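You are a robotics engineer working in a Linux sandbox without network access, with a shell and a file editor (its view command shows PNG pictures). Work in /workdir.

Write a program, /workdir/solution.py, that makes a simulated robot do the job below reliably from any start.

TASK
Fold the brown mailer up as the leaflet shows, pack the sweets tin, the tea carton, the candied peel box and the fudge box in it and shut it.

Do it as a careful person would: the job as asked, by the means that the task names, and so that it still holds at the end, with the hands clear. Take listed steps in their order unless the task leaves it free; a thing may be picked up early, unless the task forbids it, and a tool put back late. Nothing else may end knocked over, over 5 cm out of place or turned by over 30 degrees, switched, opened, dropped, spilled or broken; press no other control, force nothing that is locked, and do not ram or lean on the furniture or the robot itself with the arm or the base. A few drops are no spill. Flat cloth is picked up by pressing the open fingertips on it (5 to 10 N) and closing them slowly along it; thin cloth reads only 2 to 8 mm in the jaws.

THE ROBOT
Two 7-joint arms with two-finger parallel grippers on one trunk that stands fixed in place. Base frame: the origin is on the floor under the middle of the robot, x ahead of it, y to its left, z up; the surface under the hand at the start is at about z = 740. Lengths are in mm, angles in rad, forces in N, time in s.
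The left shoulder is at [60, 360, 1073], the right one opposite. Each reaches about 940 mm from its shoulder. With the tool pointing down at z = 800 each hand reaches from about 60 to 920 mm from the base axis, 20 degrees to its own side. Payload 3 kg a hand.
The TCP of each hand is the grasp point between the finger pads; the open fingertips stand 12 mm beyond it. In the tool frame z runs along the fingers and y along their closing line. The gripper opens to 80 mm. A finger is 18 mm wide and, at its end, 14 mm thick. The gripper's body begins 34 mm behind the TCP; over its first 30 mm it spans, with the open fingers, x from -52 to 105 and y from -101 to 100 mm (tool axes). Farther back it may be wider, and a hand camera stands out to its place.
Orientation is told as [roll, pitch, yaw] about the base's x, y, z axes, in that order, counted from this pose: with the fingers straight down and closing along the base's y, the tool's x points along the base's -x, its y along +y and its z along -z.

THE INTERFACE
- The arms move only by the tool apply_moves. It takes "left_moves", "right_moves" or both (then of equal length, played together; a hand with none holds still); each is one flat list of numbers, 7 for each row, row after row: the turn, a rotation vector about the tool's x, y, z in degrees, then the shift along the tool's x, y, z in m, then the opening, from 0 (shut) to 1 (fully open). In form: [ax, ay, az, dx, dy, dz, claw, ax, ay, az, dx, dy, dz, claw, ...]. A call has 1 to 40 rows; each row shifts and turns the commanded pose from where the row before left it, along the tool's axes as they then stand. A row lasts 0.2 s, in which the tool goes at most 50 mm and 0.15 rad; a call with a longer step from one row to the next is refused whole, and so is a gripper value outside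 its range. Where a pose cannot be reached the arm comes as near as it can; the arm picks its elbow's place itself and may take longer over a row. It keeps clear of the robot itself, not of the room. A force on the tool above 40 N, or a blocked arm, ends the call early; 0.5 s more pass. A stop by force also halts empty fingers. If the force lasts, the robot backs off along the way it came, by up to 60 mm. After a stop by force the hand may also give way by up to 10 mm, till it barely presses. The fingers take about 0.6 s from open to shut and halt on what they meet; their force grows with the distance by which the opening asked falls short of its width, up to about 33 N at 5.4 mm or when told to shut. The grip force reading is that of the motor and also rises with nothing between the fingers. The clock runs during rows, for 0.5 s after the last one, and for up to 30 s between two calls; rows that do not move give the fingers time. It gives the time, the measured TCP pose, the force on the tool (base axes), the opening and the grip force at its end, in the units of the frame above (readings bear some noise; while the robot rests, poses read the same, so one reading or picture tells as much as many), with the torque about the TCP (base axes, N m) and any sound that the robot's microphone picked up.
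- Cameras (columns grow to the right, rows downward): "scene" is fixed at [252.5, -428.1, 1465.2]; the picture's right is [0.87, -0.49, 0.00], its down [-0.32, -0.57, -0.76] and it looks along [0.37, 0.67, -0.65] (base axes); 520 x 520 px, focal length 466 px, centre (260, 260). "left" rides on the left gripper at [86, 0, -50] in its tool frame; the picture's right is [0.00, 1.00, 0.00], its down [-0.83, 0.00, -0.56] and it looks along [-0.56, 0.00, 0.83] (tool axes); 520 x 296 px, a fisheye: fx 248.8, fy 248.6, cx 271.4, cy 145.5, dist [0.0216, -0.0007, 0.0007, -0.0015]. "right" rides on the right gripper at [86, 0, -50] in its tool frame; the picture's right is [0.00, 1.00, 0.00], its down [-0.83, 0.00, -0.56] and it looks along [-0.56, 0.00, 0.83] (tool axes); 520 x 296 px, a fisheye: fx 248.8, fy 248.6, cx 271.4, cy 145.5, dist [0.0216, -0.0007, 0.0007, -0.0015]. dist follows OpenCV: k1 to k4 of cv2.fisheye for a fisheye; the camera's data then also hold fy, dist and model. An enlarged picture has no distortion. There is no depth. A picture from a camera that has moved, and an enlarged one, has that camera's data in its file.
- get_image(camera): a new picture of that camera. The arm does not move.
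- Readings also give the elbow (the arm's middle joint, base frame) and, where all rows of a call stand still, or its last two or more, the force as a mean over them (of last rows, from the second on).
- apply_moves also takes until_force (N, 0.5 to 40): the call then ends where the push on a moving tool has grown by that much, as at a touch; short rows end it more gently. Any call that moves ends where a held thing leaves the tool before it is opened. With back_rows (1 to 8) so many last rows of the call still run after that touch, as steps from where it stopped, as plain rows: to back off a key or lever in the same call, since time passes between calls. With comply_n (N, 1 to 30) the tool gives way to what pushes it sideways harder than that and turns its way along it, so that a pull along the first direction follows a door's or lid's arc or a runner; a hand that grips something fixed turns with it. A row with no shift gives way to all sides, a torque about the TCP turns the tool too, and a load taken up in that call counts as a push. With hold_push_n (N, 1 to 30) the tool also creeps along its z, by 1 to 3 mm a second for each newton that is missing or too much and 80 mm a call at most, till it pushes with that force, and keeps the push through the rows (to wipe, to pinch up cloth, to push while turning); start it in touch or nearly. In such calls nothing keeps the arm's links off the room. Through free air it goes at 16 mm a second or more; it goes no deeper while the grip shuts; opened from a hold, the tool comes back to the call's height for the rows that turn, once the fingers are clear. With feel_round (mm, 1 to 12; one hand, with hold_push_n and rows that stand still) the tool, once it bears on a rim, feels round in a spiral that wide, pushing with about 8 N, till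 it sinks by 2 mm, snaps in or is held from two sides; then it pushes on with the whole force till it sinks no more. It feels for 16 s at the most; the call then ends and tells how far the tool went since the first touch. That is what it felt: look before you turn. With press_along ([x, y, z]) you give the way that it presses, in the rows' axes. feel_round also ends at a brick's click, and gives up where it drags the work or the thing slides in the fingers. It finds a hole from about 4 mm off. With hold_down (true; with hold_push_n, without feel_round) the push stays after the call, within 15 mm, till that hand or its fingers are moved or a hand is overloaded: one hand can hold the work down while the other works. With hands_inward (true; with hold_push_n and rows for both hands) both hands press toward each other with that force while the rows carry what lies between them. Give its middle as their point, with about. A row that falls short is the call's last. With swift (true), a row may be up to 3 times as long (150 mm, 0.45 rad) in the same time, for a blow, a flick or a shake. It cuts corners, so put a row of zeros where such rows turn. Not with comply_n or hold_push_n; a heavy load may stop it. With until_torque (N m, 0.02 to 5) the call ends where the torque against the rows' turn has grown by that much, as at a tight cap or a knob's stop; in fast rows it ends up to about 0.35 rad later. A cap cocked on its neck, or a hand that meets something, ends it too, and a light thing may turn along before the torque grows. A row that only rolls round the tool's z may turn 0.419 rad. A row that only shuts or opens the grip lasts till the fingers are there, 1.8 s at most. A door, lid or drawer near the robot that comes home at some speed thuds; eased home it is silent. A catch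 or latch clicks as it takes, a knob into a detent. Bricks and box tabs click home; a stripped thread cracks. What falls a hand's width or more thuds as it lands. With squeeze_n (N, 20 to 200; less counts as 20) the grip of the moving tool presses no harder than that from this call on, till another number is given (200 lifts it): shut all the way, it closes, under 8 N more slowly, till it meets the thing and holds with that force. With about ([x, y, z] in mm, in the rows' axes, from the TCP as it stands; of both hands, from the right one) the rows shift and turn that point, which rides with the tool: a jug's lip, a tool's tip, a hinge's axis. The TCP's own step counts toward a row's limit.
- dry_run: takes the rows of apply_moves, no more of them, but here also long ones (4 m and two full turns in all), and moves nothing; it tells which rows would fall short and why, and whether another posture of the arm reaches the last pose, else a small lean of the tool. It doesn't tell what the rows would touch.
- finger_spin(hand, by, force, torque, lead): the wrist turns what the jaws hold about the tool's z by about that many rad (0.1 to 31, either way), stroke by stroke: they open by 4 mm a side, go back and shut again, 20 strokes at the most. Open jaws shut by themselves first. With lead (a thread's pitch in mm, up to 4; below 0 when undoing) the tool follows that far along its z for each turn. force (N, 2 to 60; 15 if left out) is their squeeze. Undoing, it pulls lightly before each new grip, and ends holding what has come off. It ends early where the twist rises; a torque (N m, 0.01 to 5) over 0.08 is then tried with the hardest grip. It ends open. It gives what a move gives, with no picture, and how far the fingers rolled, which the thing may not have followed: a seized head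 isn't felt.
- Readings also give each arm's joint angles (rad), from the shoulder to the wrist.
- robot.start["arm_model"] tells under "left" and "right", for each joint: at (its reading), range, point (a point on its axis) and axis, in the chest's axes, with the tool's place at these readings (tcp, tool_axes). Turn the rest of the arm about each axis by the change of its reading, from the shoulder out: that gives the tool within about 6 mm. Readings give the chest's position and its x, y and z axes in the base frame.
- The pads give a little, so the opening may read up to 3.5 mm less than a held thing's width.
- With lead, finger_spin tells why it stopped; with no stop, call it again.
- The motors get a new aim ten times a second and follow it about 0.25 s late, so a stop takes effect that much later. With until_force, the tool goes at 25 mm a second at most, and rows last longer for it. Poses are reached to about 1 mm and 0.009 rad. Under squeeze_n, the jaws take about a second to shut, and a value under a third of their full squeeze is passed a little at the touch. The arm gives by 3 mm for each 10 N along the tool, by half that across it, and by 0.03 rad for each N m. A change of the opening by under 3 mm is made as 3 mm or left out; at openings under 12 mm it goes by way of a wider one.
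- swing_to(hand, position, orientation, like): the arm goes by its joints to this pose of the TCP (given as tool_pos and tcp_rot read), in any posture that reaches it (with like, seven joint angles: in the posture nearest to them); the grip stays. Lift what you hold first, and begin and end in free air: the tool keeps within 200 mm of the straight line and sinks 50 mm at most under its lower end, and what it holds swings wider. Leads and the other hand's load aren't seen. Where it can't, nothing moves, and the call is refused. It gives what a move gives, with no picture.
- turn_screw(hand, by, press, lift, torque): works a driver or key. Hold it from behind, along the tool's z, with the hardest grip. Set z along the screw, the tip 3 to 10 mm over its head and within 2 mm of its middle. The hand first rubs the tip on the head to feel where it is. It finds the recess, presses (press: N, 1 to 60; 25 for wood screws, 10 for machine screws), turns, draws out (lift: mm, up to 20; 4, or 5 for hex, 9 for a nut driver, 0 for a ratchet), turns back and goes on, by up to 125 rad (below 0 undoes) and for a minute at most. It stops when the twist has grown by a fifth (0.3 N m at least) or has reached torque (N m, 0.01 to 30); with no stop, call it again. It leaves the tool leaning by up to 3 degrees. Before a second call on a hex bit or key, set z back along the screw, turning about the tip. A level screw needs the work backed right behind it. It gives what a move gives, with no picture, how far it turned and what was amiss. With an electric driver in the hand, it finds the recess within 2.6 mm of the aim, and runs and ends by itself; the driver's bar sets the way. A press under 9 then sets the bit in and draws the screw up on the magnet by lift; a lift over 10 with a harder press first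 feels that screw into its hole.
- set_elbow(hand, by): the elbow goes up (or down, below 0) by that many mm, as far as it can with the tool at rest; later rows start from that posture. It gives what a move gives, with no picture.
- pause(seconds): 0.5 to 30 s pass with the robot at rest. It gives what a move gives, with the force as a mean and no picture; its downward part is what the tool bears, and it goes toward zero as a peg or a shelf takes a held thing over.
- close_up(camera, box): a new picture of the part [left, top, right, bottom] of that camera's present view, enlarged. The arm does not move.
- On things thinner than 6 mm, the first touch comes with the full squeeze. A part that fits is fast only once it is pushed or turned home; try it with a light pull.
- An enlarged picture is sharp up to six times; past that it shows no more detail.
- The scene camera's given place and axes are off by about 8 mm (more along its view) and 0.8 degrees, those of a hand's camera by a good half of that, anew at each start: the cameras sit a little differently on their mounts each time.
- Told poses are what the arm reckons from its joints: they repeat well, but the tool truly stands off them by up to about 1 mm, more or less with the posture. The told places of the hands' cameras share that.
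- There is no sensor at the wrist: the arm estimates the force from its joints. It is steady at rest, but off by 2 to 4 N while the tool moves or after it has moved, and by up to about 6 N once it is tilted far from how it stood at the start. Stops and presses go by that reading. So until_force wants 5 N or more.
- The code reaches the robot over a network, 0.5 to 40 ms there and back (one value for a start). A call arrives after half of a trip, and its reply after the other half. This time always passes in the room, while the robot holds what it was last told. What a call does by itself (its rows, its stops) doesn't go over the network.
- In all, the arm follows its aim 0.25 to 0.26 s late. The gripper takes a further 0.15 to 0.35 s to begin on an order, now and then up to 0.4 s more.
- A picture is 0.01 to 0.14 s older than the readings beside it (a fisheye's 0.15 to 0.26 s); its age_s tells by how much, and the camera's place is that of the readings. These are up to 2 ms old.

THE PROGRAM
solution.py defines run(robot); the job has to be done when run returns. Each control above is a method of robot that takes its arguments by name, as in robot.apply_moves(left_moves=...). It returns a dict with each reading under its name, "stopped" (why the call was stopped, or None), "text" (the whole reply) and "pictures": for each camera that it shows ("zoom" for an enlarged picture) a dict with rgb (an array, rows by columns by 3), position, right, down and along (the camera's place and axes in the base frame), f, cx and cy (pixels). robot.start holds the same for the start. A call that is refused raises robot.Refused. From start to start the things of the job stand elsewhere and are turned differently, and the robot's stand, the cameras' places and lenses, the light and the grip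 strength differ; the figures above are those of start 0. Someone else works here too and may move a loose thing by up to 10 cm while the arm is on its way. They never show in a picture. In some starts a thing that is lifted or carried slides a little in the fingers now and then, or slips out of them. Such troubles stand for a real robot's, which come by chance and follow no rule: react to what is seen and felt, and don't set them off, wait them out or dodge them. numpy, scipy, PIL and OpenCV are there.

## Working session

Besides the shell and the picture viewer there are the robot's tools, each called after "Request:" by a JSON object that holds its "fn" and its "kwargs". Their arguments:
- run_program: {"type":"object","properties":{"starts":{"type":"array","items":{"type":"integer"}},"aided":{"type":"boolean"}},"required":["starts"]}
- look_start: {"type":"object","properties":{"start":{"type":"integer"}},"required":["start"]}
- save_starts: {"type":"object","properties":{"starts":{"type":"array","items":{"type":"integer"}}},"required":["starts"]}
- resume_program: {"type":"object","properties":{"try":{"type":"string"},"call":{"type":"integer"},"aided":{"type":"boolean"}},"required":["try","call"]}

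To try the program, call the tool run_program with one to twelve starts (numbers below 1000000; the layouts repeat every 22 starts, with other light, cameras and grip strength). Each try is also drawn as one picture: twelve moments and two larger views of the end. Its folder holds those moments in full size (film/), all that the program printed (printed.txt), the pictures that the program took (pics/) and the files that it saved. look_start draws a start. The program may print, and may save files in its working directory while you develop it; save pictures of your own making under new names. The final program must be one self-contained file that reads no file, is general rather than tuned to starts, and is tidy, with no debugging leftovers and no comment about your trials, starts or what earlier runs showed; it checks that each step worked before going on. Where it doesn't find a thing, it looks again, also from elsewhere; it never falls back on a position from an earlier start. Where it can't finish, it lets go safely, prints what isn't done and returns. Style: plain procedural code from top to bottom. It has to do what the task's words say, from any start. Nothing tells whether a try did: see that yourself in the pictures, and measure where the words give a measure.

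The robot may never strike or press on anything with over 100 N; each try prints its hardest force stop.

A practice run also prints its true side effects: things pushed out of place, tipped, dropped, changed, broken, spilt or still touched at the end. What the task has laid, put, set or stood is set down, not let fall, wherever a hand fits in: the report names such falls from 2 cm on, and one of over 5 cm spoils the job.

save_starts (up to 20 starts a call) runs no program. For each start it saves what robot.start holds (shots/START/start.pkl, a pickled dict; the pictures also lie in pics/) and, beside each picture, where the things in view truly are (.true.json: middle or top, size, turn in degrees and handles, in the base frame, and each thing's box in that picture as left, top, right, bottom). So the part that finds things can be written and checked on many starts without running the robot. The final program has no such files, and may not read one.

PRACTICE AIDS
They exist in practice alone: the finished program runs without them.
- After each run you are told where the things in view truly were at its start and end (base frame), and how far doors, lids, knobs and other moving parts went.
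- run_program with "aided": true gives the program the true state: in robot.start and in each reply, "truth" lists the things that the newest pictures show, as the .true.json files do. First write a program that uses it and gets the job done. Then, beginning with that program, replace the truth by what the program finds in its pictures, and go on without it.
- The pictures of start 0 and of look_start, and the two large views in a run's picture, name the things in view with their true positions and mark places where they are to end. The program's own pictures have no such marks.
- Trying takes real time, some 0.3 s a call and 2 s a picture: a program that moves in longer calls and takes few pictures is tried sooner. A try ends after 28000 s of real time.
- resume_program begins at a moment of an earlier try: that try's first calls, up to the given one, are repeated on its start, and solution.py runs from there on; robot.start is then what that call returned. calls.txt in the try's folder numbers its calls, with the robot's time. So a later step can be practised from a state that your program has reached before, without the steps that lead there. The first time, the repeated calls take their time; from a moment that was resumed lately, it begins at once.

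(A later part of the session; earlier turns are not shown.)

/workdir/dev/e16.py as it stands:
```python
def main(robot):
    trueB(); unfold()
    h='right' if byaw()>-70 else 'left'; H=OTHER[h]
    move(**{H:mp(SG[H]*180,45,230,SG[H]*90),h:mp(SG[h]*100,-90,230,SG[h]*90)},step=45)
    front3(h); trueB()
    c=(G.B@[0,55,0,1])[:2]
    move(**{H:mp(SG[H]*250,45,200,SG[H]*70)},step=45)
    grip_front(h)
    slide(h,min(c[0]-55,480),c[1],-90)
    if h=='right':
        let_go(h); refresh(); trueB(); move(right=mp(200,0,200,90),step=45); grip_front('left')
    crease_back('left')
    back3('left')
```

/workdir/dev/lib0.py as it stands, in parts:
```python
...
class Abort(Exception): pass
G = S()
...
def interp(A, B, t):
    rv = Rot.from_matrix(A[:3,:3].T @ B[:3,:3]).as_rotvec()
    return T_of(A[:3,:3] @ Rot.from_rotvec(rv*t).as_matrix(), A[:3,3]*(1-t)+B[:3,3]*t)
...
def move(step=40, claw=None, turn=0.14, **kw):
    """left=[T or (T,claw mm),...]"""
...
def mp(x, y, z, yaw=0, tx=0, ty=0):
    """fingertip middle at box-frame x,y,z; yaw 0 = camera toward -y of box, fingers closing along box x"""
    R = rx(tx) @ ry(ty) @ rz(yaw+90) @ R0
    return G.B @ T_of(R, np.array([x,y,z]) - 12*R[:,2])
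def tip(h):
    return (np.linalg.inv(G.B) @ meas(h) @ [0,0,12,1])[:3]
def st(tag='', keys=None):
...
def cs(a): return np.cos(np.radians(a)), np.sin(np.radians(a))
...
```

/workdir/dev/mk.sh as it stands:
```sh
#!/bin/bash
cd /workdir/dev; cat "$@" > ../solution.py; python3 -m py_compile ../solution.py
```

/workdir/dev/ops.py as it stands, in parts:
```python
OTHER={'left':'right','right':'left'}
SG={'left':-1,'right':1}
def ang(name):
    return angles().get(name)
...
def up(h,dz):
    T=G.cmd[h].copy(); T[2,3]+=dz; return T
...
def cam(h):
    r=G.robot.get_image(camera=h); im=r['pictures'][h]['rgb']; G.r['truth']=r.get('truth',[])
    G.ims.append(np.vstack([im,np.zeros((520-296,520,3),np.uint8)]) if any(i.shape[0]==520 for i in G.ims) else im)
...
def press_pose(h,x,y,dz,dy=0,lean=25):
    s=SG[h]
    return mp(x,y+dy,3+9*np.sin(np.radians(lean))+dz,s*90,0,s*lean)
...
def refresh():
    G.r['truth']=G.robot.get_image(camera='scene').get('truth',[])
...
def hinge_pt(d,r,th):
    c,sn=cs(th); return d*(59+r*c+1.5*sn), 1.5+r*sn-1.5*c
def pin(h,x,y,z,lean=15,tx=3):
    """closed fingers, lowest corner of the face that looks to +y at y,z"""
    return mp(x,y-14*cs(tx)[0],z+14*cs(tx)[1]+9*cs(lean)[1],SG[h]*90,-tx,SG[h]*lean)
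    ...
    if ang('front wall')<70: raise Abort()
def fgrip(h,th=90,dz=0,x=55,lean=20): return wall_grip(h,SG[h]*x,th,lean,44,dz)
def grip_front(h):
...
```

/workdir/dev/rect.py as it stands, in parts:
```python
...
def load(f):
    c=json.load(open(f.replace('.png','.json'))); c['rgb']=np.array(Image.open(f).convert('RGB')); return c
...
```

Request:
{"fn": "run_program", "kwargs": {"starts": [5], "aided": true}}

```text
start 5: the program ran to its end; ended at 64 s after 54 calls; force stops 0; side effects: gift box is still touched; picture: runs/043_start5/film.png
truly, at the start (base frame, mm): brown mailer middle [518.0, 119.0, 741.0], turned -86.0 degrees; sweets tin middle [437.0, 539.0, 750.0], turned -26.0 degrees; brown mailer inside top [522.0, 119.0, 743.0], turned -86.0 degrees; tea carton middle [450.0, 412.0, 750.0], turned 154.0 degrees; candied peel box middle [604.0, 364.0, 749.0], turned 148.0 degrees; fudge box middle [546.0, 528.0, 750.0], turned 145.0 degrees; brown mailer front wall middle [428.0, 113.0, 741.0], turned to 0.0 degrees (shut 90.0, open 0.0); brown mailer right front ear middle [437.0, -3.0, 741.0], turned to -0.0 degrees (shut 90.0, open 0.0); brown mailer right outer wall middle [527.0, -6.0, 741.0], turned to -0.0 degrees (shut 90.0, open 0.0); brown mailer right wall top middle [529.0, -41.0, 741.0], turned to 0.0 degrees (shut 90.0, open 0.0); brown mailer back wall middle [609.0, 125.0, 741.0], turned to -0.0 degrees (shut 90.0, open 0.0); brown mailer right back ear middle [615.0, 9.0, 741.0], turned to 0.0 degrees (shut 90.0, open 0.0); brown mailer right inner wall middle [531.0, -75.0, 741.0], turned to 0.0 degrees (shut 90.0, open 0.0); brown mailer left front ear middle [422.0, 229.0, 741.0], turned to -0.0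 degrees (shut 90.0, open 0.0); brown mailer left outer wall middle [510.0, 244.0, 741.0], turned to -0.0 degrees (shut 90.0, open 0.0); brown mailer left back ear middle [600.0, 241.0, 741.0], turned to 0.0 degrees (shut 90.0, open 0.0)
truly, at the end (base frame, mm): brown mailer middle [529.0, 120.0, 741.0], turned -88.0 degrees; sweets tin middle [437.0, 539.0, 750.0], turned -26.0 degrees; brown mailer inside top [533.0, 120.0, 743.0], turned -88.0 degrees; tea carton middle [450.0, 412.0, 750.0], turned 154.0 degrees; candied peel box middle [604.0, 364.0, 749.0], turned 148.0 degrees; fudge box middle [546.0, 528.0, 750.0], turned 145.0 degrees; brown mailer front wall middle [439.0, 117.0, 742.0], turned to 0.6 degrees (shut 90.0, open 0.0); brown mailer back wall middle [620.0, 123.0, 741.0], turned to 0.0 degrees (shut 90.0, open 0.0); brown mailer left front ear middle [436.0, 233.0, 742.0], turned to 0.0 degrees (shut 90.0, open 0.0); brown mailer left outer wall middle [525.0, 245.0, 742.0], turned to 0.1 degrees (shut 90.0, open 0.0); brown mailer right outer wall middle [534.0, -5.0, 742.0], turned to 0.1 degrees (shut 90.0, open 0.0); brown mailer left back ear middle [614.0, 240.0, 742.0], turned to 0.0 degrees (shut 90.0, open 0.0); brown mailer right back ear middle [622.0, 7.0, 742.0], turned to 0.1 degrees (shut 90.0, open 0.0); brown mailer right front ear middle [444.0, 1.0, 742.0], turned to 0.1 degrees (shut 90.0, open 0.0); brown mailer lid middle [709.0, 127.0, 742.0], turned to 0.0 degrees (shut 90.0, open 0.0); brown mailer left wall top middle [524.0, 280.0, 742.0], turned to -0.0 degrees (shut 90.0, open 0.0)
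truly, parts that move: brown mailer front wall turns from 90 (shut) to 0 (open) degrees: 0 at the start, 0 to 6.8 on the way, 0.6 at the end; brown mailer right front ear turns from 90 (shut) to 0 (open) degrees: -0 at the start, -0 to 0.1 on the way, 0.1 at the end; brown mailer right outer wall turns from 90 (shut) to 0 (open) degrees: -0 at the start, -0 to 0.2 on the way, 0.1 at the end; brown mailer right wall top turns from 90 (shut) to 0 (open) degrees: 0 at the start, 0 to 0 on the way, 0 at the end; brown mailer back wall turns from 90 (shut) to 0 (open) degrees: -0 at the start, -0 to -0 on the way, 0 at the end; brown mailer right back ear turns from 90 (shut) to 0 (open) degrees: 0 at the start, 0 to 0.1 on the way, 0.1 at the end; brown mailer right inner wall turns from 90 (shut) to 0 (open) degrees: 0 at the start, 0 to 0 on the way, 0 at the end; brown mailer left front ear turns from 90 (shut) to 0 (open) degrees: -0 at the start, -0 to -0 on the way, 0 at the end
[hold] t=9.7 |l [ -25.3 -143.     4.5] F[ 1 -1 -2] o0.0/17 |r [-0.5 24.7  6.4] F[ 1 -2 14] o80.0/0  M[0.1 1.  1. ] -86/0
z0 outer 0.3001739993794512 [-2.9, 3.9, 6.9]
cl 2 ov 5 e -119.5 z1.8 | -117.8 2.0 F-8,1 fw-0.0 | -117.8 2.0 F-8,1 fw-0.0 | -117.5 2.3 F-7,-1 fw0.3 | -117.4 3.2 F-7,-2 fw1.2 | -117.5 5.4 F-6,-2 fw3.0 | -117.1 8.6 F-3,-3 fw6.0
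  rest 0.3
cl 1.5 ov 5 e -117.5 z1.4 | -116.2 0.8 F-9,-1 fw-0.0 | -116.0 1.1 F-8,-3 fw0.2 | -115.6 2.4 F-8,-3 fw1.4 | -115.4 3.5 F-8,-3 fw2.2 | -115.4 4.6 F-7,-3 fw3.4 | -115.4 8.5 F-4,-3 fw6.8
  rest 0.2
cl 1 ov 5 e -115.5 z0.4 | -114.9 0.5 F-11,1 fw0.0 | -114.3 0.6 F-10,-2 fw0.0 | -114.4 1.2 F-9,-1 fw0.7 | -114.3 2.4 F-7,-2 fw1.8 | -114.2 3.6 F-7,-2 fw2.8 | -113.8 7.3 F-6,-3 fw6.2
  rest 0.3
cl 0.5 ov 5 e -114.4 z0.5 | -114.6 0.5 F-17,7 fw0.2 | -113.6 0.6 F-14,4 fw0.2 | -113.4 0.6 F-12,1 fw0.3 | -113.1 1.4 F-11,-1 fw0.8 | -112.6 3.4 F-9,-2 fw2.7 | -112.4 5.8 F-7,-2 fw5.0
  rest 0.6
cl 0.5 ov 3 e -113.4 z0.3 | -113.6 0.4 F-10,5 fw0.6 | -113.4 0.5 F-10,3 fw0.6 | -113.2 0.5 F-9,0 fw0.7 | -113.1 1.7 F-7,-1 fw1.7 | -113.0 2.9 F-7,-1 fw3.0 | -112.7 6.1 F-5,-2 fw5.8
  rest 0.4
cl 0.5 ov 8 e -113.4 z0.5 | -111.4 0.5 F-17,8 fw0.2 | -109.4 0.6 F-14,7 fw0.3 | -109.1 0.6 F-12,3 fw0.2 | -108.9 0.6 F-11,0 fw0.3 | -108.7 2.1 F-10,-1 fw1.7 | -108.5 4.9 F-9,-1 fw4.2
  rest 0.6
```

```bash
cd /workdir; python3 - <<'E'
s=open('dev/ops.py').read()
a=s.index("def pin(h,x"); b=s.index("def fgrip(")
s=s[:a]+'''def front4(h,top=145):
    H=OTHER[h]; x=SG[h]*30
    P=lambda y,z,tx=-0.7: mp(x,y-9*cs(tx)[0],z-9*cs(tx)[1],0,tx)
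    hold=lambda dz,dy=0: mp(0,46+dy,3+9*cs(22)[1]+dz,180,-22)
    move(**{H:hold(80),h:P(-127,80)},claw={H:80,h:0},step=45)
    move(**{H:hold(5),h:P(-127,5)},step=25)
    move(**{H:hold(-8,-2),h:P(-127,-1.5)},step=2.5); st('hold')
    z0=max(tip(h)[2],-0.5)+1.2
    for last in (0,1):
        move(**{h:[P(-127,z0),P(-127,z0),P(-120.5+5,z0)]},step=2); st('pre')
        move(**{h:[P(-120.5+5.5,z0+7)]},step=1); st('lift')
        def A(th):
            y,z=hinge_pt(-1,61.5-np.interp(th,(0,30,60) if last else (0,50,60),(5,5,0)),th)
            if not last: return P(y,z+z0)
            return P(y,z+np.interp(th,(0,25,70),(z0,z0,-11)),np.interp(th,(30,70),(-0.7,15)))
        move(**{h:[A(t) for t in range(10,31,5)]},step=3); st('30')
        if not last:
            move(**{h:[A(t) for t in range(35,51,5)]},step=5); st('50')
            move(**{h:[P(-112,42),P(-128,30),P(-128,5)]},step=15); st('rel')
    move(**{h:[A(t) for t in range(40,81,10)]},step=8); st('80')
    C=lambda th: P(*hinge_pt(-1,50,th),15)
    move(**{h:[C(t) for t in np.linspace(90,top,6)]},step=10); st('top')
    G.r=G.robot.pause(seconds=4); cam(H)
    move(**{h:[C(t) for t in np.linspace(top-15,75,4)]},step=15); st('rel'); cam(H)
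    move(**{h:up(h,70),H:hold(100)},step=30); refresh(); st('up')
    if ang('front wall')<70: raise Abort()
'''+s[b:]
open('dev/ops.py','w').write(s)
E
sed -i "s/front3(h)/front4(h)/; s/{H:mp(SG\[H\]\*180,45,230,SG\[H\]\*90),h:mp(SG\[h\]\*100,-90,230,SG\[h\]\*90)}/{H:mp(SG[H]*150,60,230,SG[H]*100),h:mp(SG[h]*150,-120,230,0)}/" dev/e16.py; cat dev/e16.py | head -6; sh dev/mk.sh lib0.py ops.py e16.py
```

```text
def main(robot):
    trueB(); unfold()
    h='right' if byaw()>-70 else 'left'; H=OTHER[h]
    move(**{H:mp(SG[H]*150,60,230,SG[H]*100),h:mp(SG[h]*150,-120,230,0)},step=45)
    front4(h); trueB()
    c=(G.B@[0,55,0,1])[:2]
```

Request:
{"fn": "run_program", "kwargs": {"starts": [5], "aided": true}}

```text
start 5: the program ran to its end; ended at 13 s after 6 calls; force stops 1, the hardest at 40 N; side effects: gift box is still touched; picture: runs/044_start5/film.png
truly, at the start (base frame, mm): brown mailer middle [518.0, 119.0, 741.0], turned -86.0 degrees; sweets tin middle [437.0, 539.0, 750.0], turned -26.0 degrees; brown mailer inside top [522.0, 119.0, 743.0], turned -86.0 degrees; tea carton middle [450.0, 412.0, 750.0], turned 154.0 degrees; candied peel box middle [604.0, 364.0, 749.0], turned 148.0 degrees; fudge box middle [546.0, 528.0, 750.0], turned 145.0 degrees; brown mailer front wall middle [428.0, 113.0, 741.0], turned to 0.0 degrees (shut 90.0, open 0.0); brown mailer right front ear middle [437.0, -3.0, 741.0], turned to -0.0 degrees (shut 90.0, open 0.0); brown mailer right outer wall middle [527.0, -6.0, 741.0], turned to -0.0 degrees (shut 90.0, open 0.0); brown mailer right wall top middle [529.0, -41.0, 741.0], turned to 0.0 degrees (shut 90.0, open 0.0); brown mailer back wall middle [609.0, 125.0, 741.0], turned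 to -0.0 degrees (shut 90.0, open 0.0); brown mailer right back ear middle [615.0, 9.0, 741.0], turned to 0.0 degrees (shut 90.0, open 0.0); brown mailer right inner wall middle [531.0, -75.0, 741.0], turned to 0.0 degrees (shut 90.0, open 0.0); brown mailer left front ear middle [422.0, 229.0, 741.0], turned to -0.0 degrees (shut 90.0, open 0.0); brown mailer left outer wall middle [510.0, 244.0, 741.0], turned to -0.0 degrees (shut 90.0, open 0.0); brown mailer left back ear middle [600.0, 241.0, 741.0], turned to 0.0 degrees (shut 90.0, open 0.0)
truly, at the end (base frame, mm): brown mailer middle [522.0, 119.0, 742.0], turned -86.0 degrees; sweets tin middle [437.0, 539.0, 750.0], turned -26.0 degrees; brown mailer inside top [526.0, 120.0, 743.0], turned -86.0 degrees; tea carton middle [450.0, 412.0, 750.0], turned 154.0 degrees; candied peel box middle [604.0, 364.0, 749.0], turned 148.0 degrees; fudge box middle [546.0, 528.0, 750.0], turned 145.0 degrees; brown mailer back wall middle [612.0, 125.0, 742.0], turned to 0.0 degrees (shut 90.0, open 0.0); brown mailer front wall middle [432.0, 114.0, 742.0], turned to -0.0 degrees (shut 90.0, open 0.0); brown mailer left front ear middle [425.0, 230.0, 742.0], turned to 0.0 degrees (shut 90.0, open 0.0); brown mailer left back ear middle [603.0, 241.0, 742.0], turned to 0.0 degrees (shut 90.0, open 0.0); brown mailer right back ear middle [618.0, 9.0, 742.0], turned to 0.0 degrees (shut 90.0, open 0.0); brown mailer lid middle [701.0, 131.0, 742.0], turned to -0.0 degrees (shut 90.0, open 0.0); brown mailer left outer wall middle [514.0, 244.0, 742.0], turned to 0.0 degrees (shut 90.0, open 0.0); brown mailer right outer wall middle [530.0, -5.0, 742.0], turned to 0.1 degrees (shut 90.0, open 0.0); brown mailer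 right front ear middle [440.0, -2.0, 742.0], turned to 0.0 degrees (shut 90.0, open 0.0); brown mailer left wall top middle [511.0, 279.0, 742.0], turned to 0.0 degrees (shut 90.0, open 0.0)
truly, parts that move: brown mailer front wall turns from 90 (shut) to 0 (open) degrees: 0 at the start, 0 to 0 on the way, -0 at the end; brown mailer right front ear turns from 90 (shut) to 0 (open) degrees: -0 at the start, -0 to -0 on the way, 0 at the end; brown mailer right outer wall turns from 90 (shut) to 0 (open) degrees: -0 at the start, -0 to 0.1 on the way, 0.1 at the end; brown mailer right wall top turns from 90 (shut) to 0 (open) degrees: 0 at the start, 0 to 0 on the way, 0 at the end; brown mailer back wall turns from 90 (shut) to 0 (open) degrees: -0 at the start, -0 to -0 on the way, 0 at the end; brown mailer right back ear turns from 90 (shut) to 0 (open) degrees: 0 at the start, 0 to 0 on the way, 0 at the end; brown mailer right inner wall turns from 90 (shut) to 0 (open) degrees: 0 at the start, 0 to 0 on the way, 0 at the end; brown mailer left front ear turns from 90 (shut) to 0 (open) degrees: -0 at the start, -0 to -0 on the way, 0 at the end
[hold] t=10.0 |l [ -29.9 -136.8    0.5] F[-1 -1  3] o0.0/17 |r [-0.9 45.4  6.7] F[ 1 -3 16] o80.0/0  M[0.1 1.  1. ] -86/0
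STOPPED stopped in row 9 (right hand): the force on the tool passed its limit at 40 N (the readings are from after the stop); the commanded pose is now the measured one ['stops so far: 1, the hardest at 40 N', 'stopped in row 9 (right hand): the force on the tool passed its limit at 40 N (the readings are from after the stop); the commanded pose is now the measured one']
[fail] t=12.8 |l [ -31.1 -128.1    1.1] F[ 1 -1 -1] o0.0/17 |r [-1.3 47.3  6.9] F[-1  0 -1] o80.0/0  M[0.3 4.  2. ] -86/0
aborted
```

```bash
cd /workdir; python3 - <<'E'
s=open('dev/ops.py').read()
s=s.replace("hold=lambda dz,dy=0: mp(0,46+dy,3+9*cs(22)[1]+dz,180,-22)","hold=lambda dz,dy=0: mp(0,46+dy,3+9*cs(20)[1]+dz,180,-20)")
s=s.replace("move(**{H:hold(-8,-2),h:P(-127,-1.5)},step=2.5); st('hold')\n    z0=max(tip(h)[2],-0.5)+1.2","move(**{H:hold(-7,-2),h:P(-127,-1.5)},step=2.5); st('hold')\n    z0=max(tip(h)[2],-0.5)+1.4")
s=s.replace("""        move(**{h:[P(-127,z0),P(-127,z0),P(-120.5+5,z0)]},step=2); st('pre')
        move(**{h:[P(-120.5+5.5,z0+7)]},step=1); st('lift')
        def A(th):
            y,z=hinge_pt(-1,61.5-np.interp(th,(0,30,60) if last else (0,50,60),(5,5,0)),th)
""","""        e=-121+(2 if last else 0)
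        move(**{h:[P(-127,z0),P(-127,z0),P(e,z0)]},step=2)
        for i in range(8):
            f=-(G.B[:3,:3].T@G.r[h+'_force'])[1]; print('  feed',e,round(f,1))
            if f>6 or (last and i): break
            e+=min(1.5,(7.5-f)/2.4); move(**{h:P(e,z0)},step=0.8)
        if not last: e0=e; dy=tip(h)[1]+9+120.5
        ov=e0+120.5-dy
        move(**{h:[P(e+0.5,z0+7)]},step=1); st('lift')
        def A(th):
            y,z=hinge_pt(-1,61.5-np.interp(th,(0,30,60) if last else (0,50,60),(ov,ov,0)),th); y+=dy
""")
open('dev/ops.py','w').write(s)
E
sh dev/mk.sh lib0.py ops.py e16.py
```

```text
(no output)
```

Request:
{"fn": "run_program", "kwargs": {"starts": [5], "aided": true}}

```text
start 5: the program ran to its end; ended at 35 s after 20 calls; force stops 0; side effects: gift box is still touched; picture: runs/045_start5/film.png
truly, at the start (base frame, mm): brown mailer middle [518.0, 119.0, 741.0], turned -86.0 degrees; sweets tin middle [437.0, 539.0, 750.0], turned -26.0 degrees; brown mailer inside top [522.0, 119.0, 743.0], turned -86.0 degrees; tea carton middle [450.0, 412.0, 750.0], turned 154.0 degrees; candied peel box middle [604.0, 364.0, 749.0], turned 148.0 degrees; fudge box middle [546.0, 528.0, 750.0], turned 145.0 degrees; brown mailer front wall middle [428.0, 113.0, 741.0], turned to 0.0 degrees (shut 90.0, open 0.0); brown mailer right front ear middle [437.0, -3.0, 741.0], turned to -0.0 degrees (shut 90.0, open 0.0); brown mailer right outer wall middle [527.0, -6.0, 741.0], turned to -0.0 degrees (shut 90.0, open 0.0); brown mailer right wall top middle [529.0, -41.0, 741.0], turned to 0.0 degrees (shut 90.0, open 0.0); brown mailer back wall middle [609.0, 125.0, 741.0], turned to -0.0 degrees (shut 90.0, open 0.0);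 brown mailer right back ear middle [615.0, 9.0, 741.0], turned to 0.0 degrees (shut 90.0, open 0.0); brown mailer right inner wall middle [531.0, -75.0, 741.0], turned to 0.0 degrees (shut 90.0, open 0.0); brown mailer left front ear middle [422.0, 229.0, 741.0], turned to -0.0 degrees (shut 90.0, open 0.0); brown mailer left outer wall middle [510.0, 244.0, 741.0], turned to -0.0 degrees (shut 90.0, open 0.0); brown mailer left back ear middle [600.0, 241.0, 741.0], turned to 0.0 degrees (shut 90.0, open 0.0)
truly, at the end (base frame, mm): brown mailer middle [526.0, 119.0, 741.0], turned -87.0 degrees; sweets tin middle [437.0, 539.0, 750.0], turned -26.0 degrees; brown mailer inside top [530.0, 119.0, 743.0], turned -87.0 degrees; tea carton middle [450.0, 412.0, 750.0], turned 154.0 degrees; candied peel box middle [604.0, 364.0, 749.0], turned 148.0 degrees; fudge box middle [546.0, 528.0, 750.0], turned 145.0 degrees; brown mailer back wall middle [617.0, 124.0, 742.0], turned to 0.1 degrees (shut 90.0, open 0.0); brown mailer front wall middle [436.0, 114.0, 746.0], turned to 8.2 degrees (shut 90.0, open 0.0); brown mailer left front ear middle [431.0, 231.0, 746.0], turned to -0.1 degrees (shut 90.0, open 0.0); brown mailer left outer wall middle [520.0, 244.0, 742.0], turned to 0.4 degrees (shut 90.0, open 0.0); brown mailer left back ear middle [609.0, 240.0, 742.0], turned to 0.1 degrees (shut 90.0, open 0.0); brown mailer right back ear middle [621.0, 7.0, 742.0], turned to 0.2 degrees (shut 90.0, open 0.0); brown mailer right outer wall middle [532.0, -6.0, 742.0], turned to 0.6 degrees (shut 90.0, open 0.0); brown mailer lid middle [705.0, 128.0, 742.0], turned to -0.1 degrees (shut 90.0, open 0.0); brown mailer left wall top middle [518.0, 279.0, 742.0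], turned to -0.1 degrees (shut 90.0, open 0.0); brown mailer right front ear middle [443.0, -2.0, 746.0], turned to -0.1 degrees (shut 90.0, open 0.0)
truly, parts that move: brown mailer front wall turns from 90 (shut) to 0 (open) degrees: 0 at the start, 0 to 30.5 on the way, 8.2 at the end; brown mailer right front ear turns from 90 (shut) to 0 (open) degrees: -0 at the start, -0.1 to -0 on the way, -0.1 at the end; brown mailer right outer wall turns from 90 (shut) to 0 (open) degrees: -0 at the start, -0 to 1.1 on the way, 0.6 at the end; brown mailer right wall top turns from 90 (shut) to 0 (open) degrees: 0 at the start, 0 to 0 on the way, 0 at the end; brown mailer back wall turns from 90 (shut) to 0 (open) degrees: -0 at the start, -0 to 6.1 on the way, 0.1 at the end; brown mailer right back ear turns from 90 (shut) to 0 (open) degrees: 0 at the start, 0 to 0.2 on the way, 0.2 at the end; brown mailer right inner wall turns from 90 (shut) to 0 (open) degrees: 0 at the start, 0 to 0 on the way, 0 at the end; brown mailer left front ear turns from 90 (shut) to 0 (open) degrees: -0 at the start, -0.1 to -0 on the way, -0.1 at the end
[hold] t=9.8 |l [ -29.9 -136.6    0.4] F[-1 -1  3] o0.0/16 |r [-0.8 45.8  6.4] F[ 0 -1 13] o79.7/0  M[-0.  0.  1.] -86/0
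  feed -121 0.3
  feed -119.5 2.3
  feed -118.0 4.3
  feed -116.66230225671552 5.2
  feed -115.72106929778309 6.8
[lift] t=17.3 |l [ -30.8 -127.5    7.6] F[-1 -9 -2] o0.0/16 |r [-1.2 48.   6.6] F[-3  5 11] o80.0/0 bw=1 fw=2 M[0.2 3.  3. ] -86/1
[30] t=19.9 |l [ -30.8 -122.6   29.7] F[ -1 -14   0] o0.0/16 |r [-0.5 50.   6.8] F[-1  9 11] o80.0/0 bw=6 fw=8 low=1 row=1 M[0.3 5.  8. ] -87/6
[50] t=22.0 |l [ -30.6 -108.    46.2] F[-1 -9 -1] o0.0/16 |r [ 0.1 50.5  7. ] F[-1  8  9] o80.0/0 bw=4 fw=30 low=1 row=1 M[ 0.7 10.   6. ] -87/4
[rel] t=23.7 |l [ -30.5 -136.6    5.3] F[ 0 -1  0] o0.0/16 |r [-0.4 48.3  6.5] F[ 0  4 11] o80.0/0 fw=8 row=1 M[0.6 8.  1. ] -87/0
  feed -119 1.8
  feed -117.5 0.3
[lift] t=28.7 |l [ -30.  -125.4    8.8] F[ 0 -1 -2] o0.0/16 |r [-0.5 48.2  6.5] F[ 0  5 11] o80.0/0 fw=8 row=1 M[0.6 8.  1. ] -87/0
[30] t=31.2 |l [ -30.2 -116.8   30.1] F[ 0 -3 -2] o0.0/16 |r [-0.5 48.1  6.5] F[ 0  5 11] o80.0/0 fw=8 row=1 M[0.6 8.  1. ] -87/0
[80] t=33.5 |l [-30.6 -77.5  48.9] F[ 0  0 -2] o0.0/16 |r [-0.5 48.1  6.5] F[ 0  4 11] o80.0/0 fw=8 row=1 M[0.6 8.  1. ] -87/0
   NOTE ['left hand out of reach, approached as far as the arm can: row 5 (row 5: the arm would meet the other arm; short by 4.0 mm and 0.0 rad)']
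SHORT left [-8.4 -0.1  9.3]
[fail] t=35.0 |l [-30.5 -36.   38.4] F[-2 -1 -1] o0.0/16 |r [-0.5 48.   6.5] F[ 0  4 12] o80.0/0 fw=8 row=1 M[0.6 8.  1. ] -87/0
aborted
```

```bash
cd /workdir; python3 - <<'E'
s=open('dev/ops.py').read()
a=s.index("def front4("); b=s.index("def fgrip(")
s=s[:a]+'''def front_a(h):
    H=OTHER[h]; x=SG[h]*30
    P=lambda y,z,tx=-0.7: mp(x,y-9*cs(tx)[0],z-9*cs(tx)[1],0,tx)
    hold=lambda dz,dy=0: mp(0,12+dy,3+9*cs(20)[1]+dz,180,-20)
    move(**{H:hold(80),h:P(-127,80)},claw={H:80,h:0},step=45)
    move(**{H:hold(5),h:P(-127,5)},step=25)
    move(**{H:hold(-7,-2),h:P(-127,-1.5)},step=2.5); st('hold')
    z0=max(tip(h)[2],-0.5)+1.4
    e=-120
    move(**{h:[P(-127,z0),P(-127,z0),P(e,z0)]},step=2)
    for i in range(8):
        f=-(G.B[:3,:3].T@G.r[h+'_force'])[1]; print('  feed',round(e,1),round(f,1))
        if f>6: break
        e+=min(1.5,(7.5-f)/2.4); move(**{h:P(e,z0)},step=0.8)
    dy=tip(h)[1]+9+120.5; ov=e+120.5-dy
    move(**{h:[P(e+0.5,z0+7)]},step=1); st('lift')
    def A(th):
        y,z=hinge_pt(-1,61.5-ov,th); return P(y+dy,z+z0,np.interp(th,(15,50),(-0.7,8)))
    move(**{h:[A(t) for t in range(10,31,5)]},step=3); st('30')
    move(**{h:[A(t) for t in range(35,56,5)]},step=5); st('55')
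    move(**{h:[P(-112,42,8),P(-130,35),P(-135,70)],H:[hold(-7,-2),hold(-7,-2),hold(60)]},step=15); st('rel')
def pin(h,x,y,z,lean=20):
    return mp(x,y-14,z+9*cs(lean)[1],SG[h]*90,0,SG[h]*lean)
def front_b(h,top=145):
    H=OTHER[h]; P=lambda y,z: pin(h,SG[h]*55,y,z)
    hold=lambda dz: press_pose(H,SG[H]*60,90,dz,0,18)
    move(**{h:[P(-128,60),P(-126,4)],H:[hold(60),hold(5)]},step=30)
    move(**{H:hold(-6)},step=3); st('hold2')
    Q=[]
    for th in (10,15,20,30,40,50,60,70,80,90):
        y,z=hinge_pt(-1,61.5,th); Q.append(P(y+np.interp(th,(10,40),(2,3)),max(4,z-13)))
    move(**{h:Q[:5]},step=4); st('40')
    move(**{h:Q[5:]},step=8); st('90')
    C=lambda th: P(*hinge_pt(-1,49,th))
    move(**{h:[C(t) for t in np.linspace(100,top,5)]},step=8); st('top')
    G.r=G.robot.pause(seconds=4)
    move(**{h:[C(t) for t in np.linspace(top-15,75,4)]},step=15); st('rel')
    move(**{h:up(h,70),H:hold(100)},step=30); refresh(); st('up')
    if ang('front wall')<70: raise Abort()
'''+s[b:]
open('dev/ops.py','w').write(s)
E
sed -i "s/front4(h);/front_a(h); trueB(); front_b(h);/" dev/e16.py; sh dev/mk.sh lib0.py ops.py e16.py
```

```text
(no output)
```

Request:
{"fn": "run_program", "kwargs": {"starts": [5], "aided": true}}

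```text
start 5: the program ran to its end; ended at 43 s after 20 calls; force stops 0; side effects: none; picture: runs/046_start5/film.png
truly, at the start (base frame, mm): brown mailer middle [518.0, 119.0, 741.0], turned -86.0 degrees; sweets tin middle [437.0, 539.0, 750.0], turned -26.0 degrees; brown mailer inside top [522.0, 119.0, 743.0], turned -86.0 degrees; tea carton middle [450.0, 412.0, 750.0], turned 154.0 degrees; candied peel box middle [604.0, 364.0, 749.0], turned 148.0 degrees; fudge box middle [546.0, 528.0, 750.0], turned 145.0 degrees; brown mailer front wall middle [428.0, 113.0, 741.0], turned to 0.0 degrees (shut 90.0, open 0.0); brown mailer right front ear middle [437.0, -3.0, 741.0], turned to -0.0 degrees (shut 90.0, open 0.0); brown mailer right outer wall middle [527.0, -6.0, 741.0], turned to -0.0 degrees (shut 90.0, open 0.0); brown mailer right wall top middle [529.0, -41.0, 741.0], turned to 0.0 degrees (shut 90.0, open 0.0); brown mailer back wall middle [609.0, 125.0, 741.0], turned to -0.0 degrees (shut 90.0, open 0.0); brown mailer right back ear middle [615.0, 9.0, 741.0], turned to 0.0 degrees (shut 90.0, open 0.0); brown mailer right inner wall middle [531.0, -75.0, 741.0], turned to 0.0 degrees (shut 90.0, open 0.0); brown mailer left front ear middle [422.0, 229.0, 741.0], turned to -0.0 degrees (shut 90.0, open 0.0); brown mailer left outer wall middle [510.0, 244.0, 741.0], turned to -0.0 degrees (shut 90.0, open 0.0); brown mailer left back ear middle [600.0, 241.0, 741.0], turned to 0.0 degrees (shut 90.0, open 0.0)
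truly, at the end (base frame, mm): brown mailer middle [520.0, 120.0, 742.0], turned -86.0 degrees; sweets tin middle [437.0, 539.0, 750.0], turned -26.0 degrees; brown mailer inside top [524.0, 120.0, 743.0], turned -86.0 degrees; tea carton middle [450.0, 412.0, 750.0], turned 154.0 degrees; candied peel box middle [604.0, 364.0, 749.0], turned 148.0 degrees; fudge box middle [546.0, 528.0, 750.0], turned 145.0 degrees; brown mailer right back ear middle [617.0, 10.0, 742.0], turned to 0.0 degrees (shut 90.0, open 0.0); brown mailer back wall middle [611.0, 126.0, 742.0], turned to -0.0 degrees (shut 90.0, open 0.0); brown mailer front wall middle [430.0, 114.0, 742.0], turned to 0.0 degrees (shut 90.0, open 0.0); brown mailer left front ear middle [424.0, 230.0, 742.0], turned to 0.0 degrees (shut 90.0, open 0.0); brown mailer right lid wing middle [707.0, 26.0, 742.0], turned to 0.0 degrees (shut 90.0, open 0.0); brown mailer lid middle [699.0, 131.0, 742.0], turned to 0.0 degrees (shut 90.0, open 0.0); brown mailer right outer wall middle [528.0, -5.0, 742.0], turned to 0.0 degrees (shut 90.0, open 0.0); brown mailer left outer wall middle [512.0, 244.0, 742.0], turned to 0.0 degrees (shut 90.0, open 0.0); brown mailer right wall top middle [531.0, -40.0, 742.0], turned to -0.0 degrees (shut 90.0, open 0.0); brown mailer left wall top middle [510.0, 279.0, 742.0], turned to -0.0 degrees (shut 90.0, open 0.0)
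truly, parts that move: brown mailer front wall turns from 90 (shut) to 0 (open) degrees: 0 at the start, 0 to 5.6 on the way, 0 at the end; brown mailer right front ear turns from 90 (shut) to 0 (open) degrees: -0 at the start, -0 to -0 on the way, 0 at the end; brown mailer right outer wall turns from 90 (shut) to 0 (open) degrees: -0 at the start, -0 to -0 on the way, 0 at the end; brown mailer right wall top turns from 90 (shut) to 0 (open) degrees: 0 at the start, 0 to 0 on the way, -0 at the end; brown mailer back wall turns from 90 (shut) to 0 (open) degrees: -0 at the start, -0 to -0 on the way, -0 at the end; brown mailer right back ear turns from 90 (shut) to 0 (open) degrees: 0 at the start, 0 to 0 on the way, 0 at the end; brown mailer right inner wall turns from 90 (shut) to 0 (open) degrees: 0 at the start, 0 to 0 on the way, -0 at the end; brown mailer left front ear turns from 90 (shut) to 0 (open) degrees: -0 at the start, -0 to -0 on the way, 0 at the end
[hold] t=9.8 |l [ -30.2 -136.8    0.5] F[-1  0  3] o0.0/17 |r [-0.4 11.7  6.4] F[ 2 -2 14] o79.4/0  M[-0.  0.  1.] -86/0
  feed -120 2.8
  feed -118.5 4.3
  feed -117.2 7.3
[lift] t=15.7 |l [ -30.3 -128.     8.2] F[ 0 -7 -3] o0.0/17 |r [-0.7 13.4  6.5] F[-1  3 12] o80.0/0 fw=6 M[0.1 2.  1. ] -86/0
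[30] t=18.3 |l [ -30.  -119.4   30.6] F[ 0  0 -1] o0.0/16 |r [-0.7 13.4  6.5] F[ 0  3 12] o80.0/0  M[-0.9  2.1  1. ] -86/0
[55] t=20.0 |l [ -29.9 -102.3   49.1] F[-1  0 -2] o0.0/16 |r [-0.7 13.4  6.5] F[-1  3 13] o80.0/0  M[-0.9  2.1  1. ] -86/0
[rel] t=22.3 |l [ -30.  -144.6   69.6] F[ 0  0 -3] o0.0/16 |r [ 0.2 11.7 65.9] F[-1  1 -1] o80.0/0  M[0.1 2.  1. ] -86/0
[hold2] t=27.0 |l [ -54.9 -140.7    6.9] F[ 0  0 -2] o0.0/17 |r [59.1 90.4  6.1] F[ 1 -4 10] o80.0/0  M[-1.   0.1  1. ] -86/0
[40] t=29.9 |l [ -55.9 -118.8   29.6] F[ 0 -2 -1] o0.0/16 |r [59.  90.5  6.1] F[ 1 -3 10] o80.0/0  M[-1.   0.1  1. ] -86/0
[90] t=32.5 |l [-55.8 -72.7  52.7] F[-1 -2 -2] o0.0/16 |r [59.  90.5  6.1] F[ 1 -3 10] o80.0/0  M[-1.   0.1  1. ] -86/0
[top] t=34.8 |l [-55.6 -34.6  33.2] F[-1 -2 -1] o0.0/17 |r [58.9 90.6  6.1] F[ 1 -3 10] o80.0/0  M[-1.   0.1  1. ] -86/0
[rel] t=41.3 |l [-56.1 -87.7  51.6] F[ 0  0 -2] o0.0/17 |r [58.9 90.8  6.1] F[ 0 -2  9] o80.0/0  M[-1.   0.1  1. ] -86/0
STOPPED stopped in row 4 (left hand): the arm was blocked; the commanded pose is now the measured one ['the left forearm leant on something, up to 54 N', 'hardest press of base, trunk or arm so far: 38 N', 'stops so far: 1', 'stopped in row 4 (left hand): the arm was blocked; the commanded pose is now the measured one']
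[fail] t=42.6 |l [-51.8 -89.9 103.2] F[ 0 -2 -2] o0.0/16 |r [58.4 90.6 81.9] F[-3  2  2] o80.0/0  M[-1.   0.1  2. ] -86/0
aborted
```

```bash
cd /workdir; python3 -c "
for l in open('runs/046_start5/log.txt'):
    d=eval(l); print(d['clock'],d['left_tool_pos'],d['left_elbow'],d['left_joint angles'],'|',d['right_elbow'])
" | awk 'NR<4||NR>10'; python3 -c "
import pickle
s=pickle.load(open('shots/5/start.pkl','rb')); m=s['arm_model']
print(m.keys()); 
for k,v in m['left'].items(): print(k,v)
"
```

```text
1.1 [449.4, 379.9, 999.4] [20.9, 326.9, 1396.1] [-0.293, -0.393, 0.248, 2.669, 0.119, 0.862, -0.141] | [176.9, -251.0, 1358.0]
4.3 [387.4, 260.4, 980.9] [-39.0, 316.0, 1381.1] [-0.094, -0.555, 0.424, 2.826, 0.291, 0.848, 0.148] | [221.1, -283.2, 1347.0]
7.0 [379.8, 139.4, 832.0] [164.1, 320.9, 1380.1] [-0.124, 0.11, 0.679, 2.749, -0.192, 0.325, 0.808] | [321.0, -217.8, 1209.1]
20.0 [412.2, 141.6, 801.0] [211.2, 307.9, 1358.0] [0.225, 0.258, 0.204, 2.66, -0.831, 0.159, 1.311] | [332.9, -206.0, 1163.9]
22.3 [371.9, 138.8, 821.6] [174.0, 321.9, 1376.9] [-0.105, 0.141, 0.653, 2.759, -0.276, 0.295, 0.88] | [323.1, -213.0, 1200.0]
25.7 [375.6, 167.8, 757.7] [283.9, 376.2, 1310.1] [-0.19, 0.513, 0.332, 2.745, -0.911, -0.239, -0.501] | [325.0, -231.9, 1216.1]
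27.0 [375.5, 168.0, 758.2] [283.0, 373.8, 1311.0] [-0.18, 0.508, 0.326, 2.747, -0.904, -0.239, -0.499] | [326.0, -231.1, 1211.0]
29.9 [397.3, 170.6, 780.9] [268.1, 425.0, 1317.1] [-0.532, 0.51, 0.637, 2.719, -0.96, -0.065, -0.501] | [326.0, -231.1, 1211.0]
32.5 [443.3, 173.7, 804.0] [257.0, 472.9, 1308.0] [-0.812, 0.59, 0.915, 2.635, -0.866, 0.143, -0.632] | [326.0, -231.1, 1211.0]
34.8 [481.3, 176.1, 784.5] [281.8, 478.0, 1282.1] [-0.735, 0.688, 0.833, 2.508, -0.873, 0.183, -0.667] | [326.0, -231.1, 1211.0]
41.3 [428.3, 172.9, 802.9] [254.2, 462.9, 1313.9] [-0.785, 0.555, 0.89, 2.676, -0.874, 0.096, -0.609] | [326.0, -231.1, 1211.0]
42.6 [426.4, 168.4, 854.5] [209.1, 490.0, 1333.2] [-1.131, 0.534, 1.285, 2.73, -0.754, 0.25, -0.677] | [302.0, -241.0, 1256.9]
dict_keys(['left', 'right'])
at [-0.41923, -0.55083, 0.06702, 2.80527, 0.04503, 0.88698, -0.39078]
range [[-2.86234, 2.86234], [-1.72788, 1.72788], [-2.86234, 2.86234], [0.10472, 3.03687], [-2.86234, 2.86234], [-0.57596, 3.12414], [-3.64774, 2.07694]]
point [[60.0, 360.0, 0.0], [60.0, 360.0, 0.0], [-91.1, 292.7, 269.3], [-24.8, 316.2, 312.3], [300.0, 445.9, 133.5], [300.0, 445.9, 133.5], [381.3, 479.4, 26.5]]
axis [[0.0, 0.0, -1.0], [-0.4071, 0.9134, 0.0], [0.4781, 0.2131, -0.8521], [-0.354, 0.9346, 0.0351], [-0.7166, -0.2951, 0.632], [-0.3807, 0.9247, 0.0002], [0.0004, -0.0001, 1.0]]
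slides [False, False, False, False, False, False, False]
tcp [381.3, 479.4, -73.5]
tool_axes [[-1.0, 0.0002, 0.0004], [0.0002, 1.0, 0.0001], [-0.0004, 0.0001, -1.0]]
```

View /workdir/runs/046_start5/film.png

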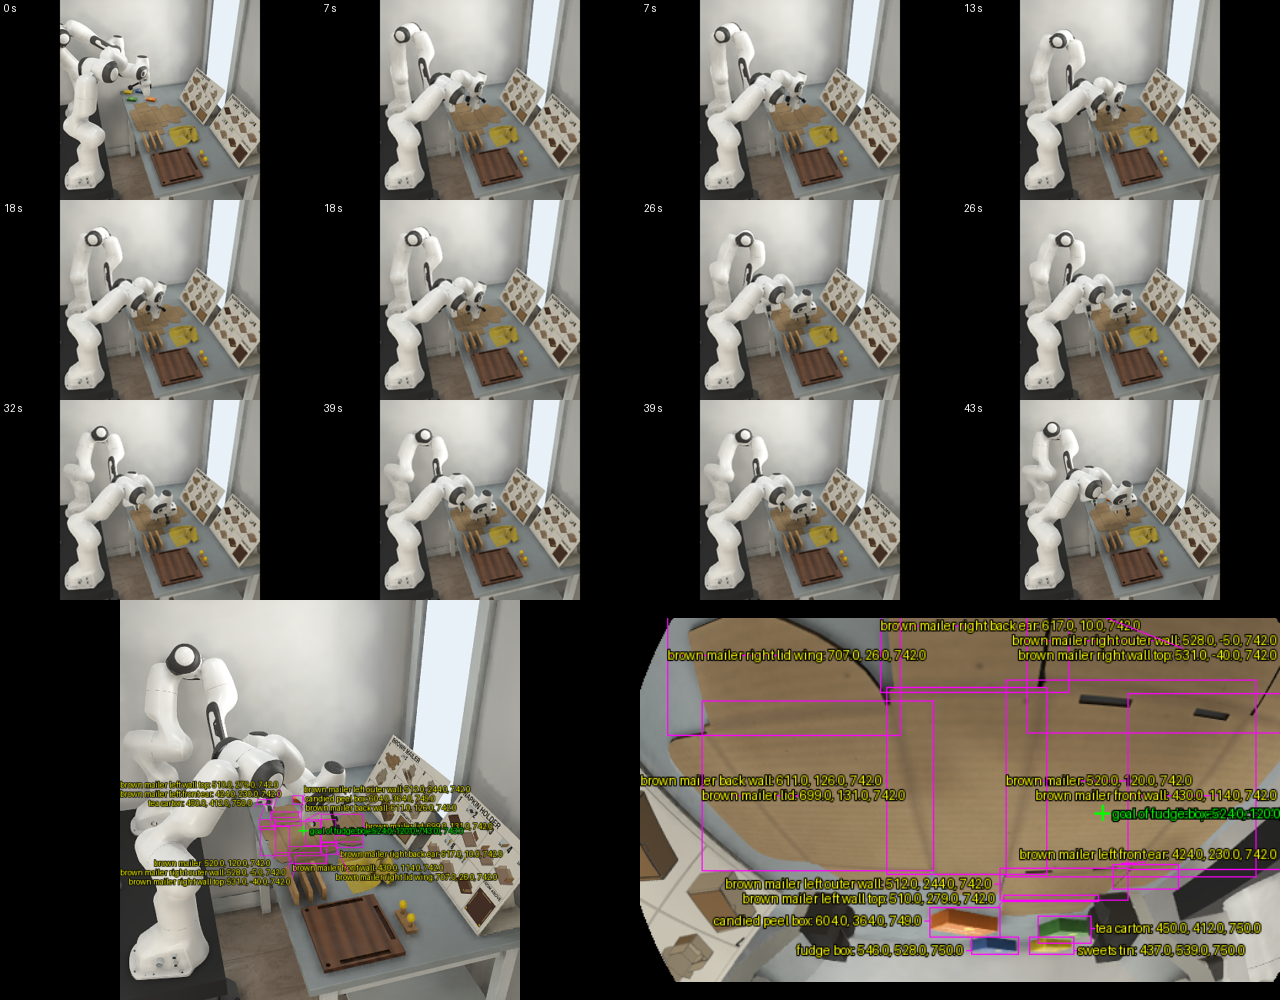

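```bash
cd /workdir; cat > dev/kin.py <<'E'
import numpy as np, pickle
from scipy.spatial.transform import Rotation as Rot
R0=np.diag([-1.,1,-1])
M=pickle.load(open('/workdir/shots/5/start.pkl','rb'))['arm_model']
def fk(h,q):
    m=M[h]; R=np.eye(3); t=np.array([0,0,1073.]); P=[];A=[]
    for p,a,q0,qi in zip(m['point'],m['axis'],m['at'],q):
        p=np.array(p); a=np.array(a)/np.linalg.norm(a)
        P.append(R@p+t); A.append(R@a)
        r=Rot.from_rotvec(a*(qi-q0)).as_matrix(); t=t+R@(p-r@p); R=R@r
    x=R@np.array(m['tcp'])+t; Rt=R@np.array(m['tool_axes']).T
    J=np.vstack([np.array([np.cross(a,x-p) for p,a in zip(P,A)]).T/1000,np.array(A).T])
    return x,Rt,J,P
def nullv(h,q):
    n=np.linalg.svd(fk(h,q)[2])[2][-1]; return n*np.sign(n[0])
if __name__=='__main__':
    import sys
    np.set_printoptions(precision=2,suppress=True,linewidth=200)
    L=[eval(l) for l in open(sys.argv[1])]; h=sys.argv[2]
    for a,b in zip(L,L[1:]):
        q=np.array(a[h+'_joint angles']); q1=np.array(b[h+'_joint angles'])
        x0,Ra,_,_=fk(h,q); x1,Rb,_,_=fk(h,q1)
        if np.linalg.norm(x1-x0)<10: continue
        rv=Rot.from_matrix(Rb@Ra.T).as_rotvec()
        for t in np.linspace(0,1,41)[1:]:
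            x,R,J,P=fk(h,q); Rg=Rot.from_rotvec(rv*t).as_matrix()@Ra
            q=q+np.linalg.pinv(J)@np.r_[(x0+(x1-x0)*t-x)/1000,Rot.from_matrix(Rg@R.T).as_rotvec()]
        n=nullv(h,q1)
        print(b['clock'],x1.round(),'q',q1,'extra %.2f'%((q1-q)@n),'n',n)
E
python3 dev/kin.py runs/046_start5/log.txt left; python3 dev/kin.py runs/046_start5/log.txt right
```

```text
4.3 [388. 260. 981.] q [-0.09 -0.56  0.42  2.83  0.29  0.85  0.15] extra 0.02 n [ 0.56  0.12 -0.6   0.02 -0.44 -0.09  0.33]
7.0 [380. 140. 832.] q [-0.12  0.11  0.68  2.75 -0.19  0.33  0.81] extra 0.01 n [ 0.69 -0.07 -0.63  0.01  0.29 -0.02 -0.21]
8.3 [379. 141. 757.] q [ 0.14  0.39  0.3   2.65 -0.72  0.16  1.2 ] extra -0.08 n [ 0.5  -0.08 -0.38  0.08  0.61 -0.14 -0.45]
18.3 [396. 141. 783.] q [ 0.14  0.31  0.3   2.67 -0.72  0.18  1.2 ] extra -0.00 n [ 0.56 -0.07 -0.47  0.07  0.54 -0.12 -0.39]
20.0 [413. 142. 801.] q [ 0.23  0.26  0.2   2.66 -0.83  0.16  1.31] extra 0.01 n [ 0.62 -0.05 -0.55  0.06  0.44 -0.12 -0.32]
22.3 [372. 139. 822.] q [-0.1   0.14  0.65  2.76 -0.28  0.29  0.88] extra -0.09 n [ 0.67 -0.08 -0.58  0.02  0.37 -0.04 -0.27]
25.7 [375. 168. 757.] q [-0.19  0.51  0.33  2.75 -0.91 -0.24 -0.5 ] extra -0.74 n [ 0.21  0.   -0.29 -0.13 -0.68 -0.05  0.63]
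29.9 [398. 171. 781.] q [-0.53  0.51  0.64  2.72 -0.96 -0.07 -0.5 ] extra 0.00 n [ 0.14 -0.1  -0.02  0.13  0.75 -0.1  -0.62]
32.5 [444. 174. 804.] q [-0.81  0.59  0.92  2.63 -0.87  0.14 -0.63] extra -0.00 n [ 0.26 -0.23 -0.15  0.1   0.72 -0.21 -0.53]
34.8 [481. 177. 784.] q [-0.73  0.69  0.83  2.51 -0.87  0.18 -0.67] extra 0.00 n [ 0.3  -0.25 -0.2   0.1   0.7  -0.23 -0.5 ]
41.3 [429. 173. 803.] q [-0.79  0.56  0.89  2.68 -0.87  0.1  -0.61] extra 0.01 n [ 0.24 -0.2  -0.12  0.11  0.73 -0.18 -0.55]
42.6 [426. 169. 854.] q [-1.13  0.53  1.28  2.73 -0.75  0.25 -0.68] extra 0.01 n [ 0.12 -0.31  0.01  0.09  0.74 -0.21 -0.53]
4.3 [589. -26. 982.] q [ 0.33  0.33  0.26  1.88 -0.1   0.95 -1.19] extra -0.02 n [ 0.64 -0.06 -0.69  0.01  0.28 -0.02 -0.18]
7.0 [534. 120. 837.] q [ 0.36  0.92  0.52  1.38 -0.21  1.21 -2.36] extra -0.02 n [ 0.43 -0.2  -0.62  0.02  0.55 -0.07 -0.29]
8.3 [534. 121. 764.] q [ 0.39  1.05  0.49  1.34 -0.24  1.12 -2.37] extra -0.00 n [ 0.4  -0.19 -0.58  0.02  0.6  -0.08 -0.3 ]
22.3 [534. 120. 818.] q [ 0.38  0.94  0.49  1.38 -0.2   1.18 -2.37] extra 0.04 n [ 0.43 -0.19 -0.61  0.02  0.57 -0.07 -0.29]
25.7 [613.  63. 762.] q [ 0.37  0.87  0.28  1.69  0.15  0.46 -1.24] extra -0.06 n [ 0.4  -0.08 -0.42 -0.02  0.68  0.05 -0.43]
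42.6 [614.  65. 833.] q [ 0.37  0.72  0.28  1.74  0.18  0.55 -1.22] extra 0.02 n [ 0.46 -0.08 -0.5  -0.02  0.61  0.05 -0.38]
```

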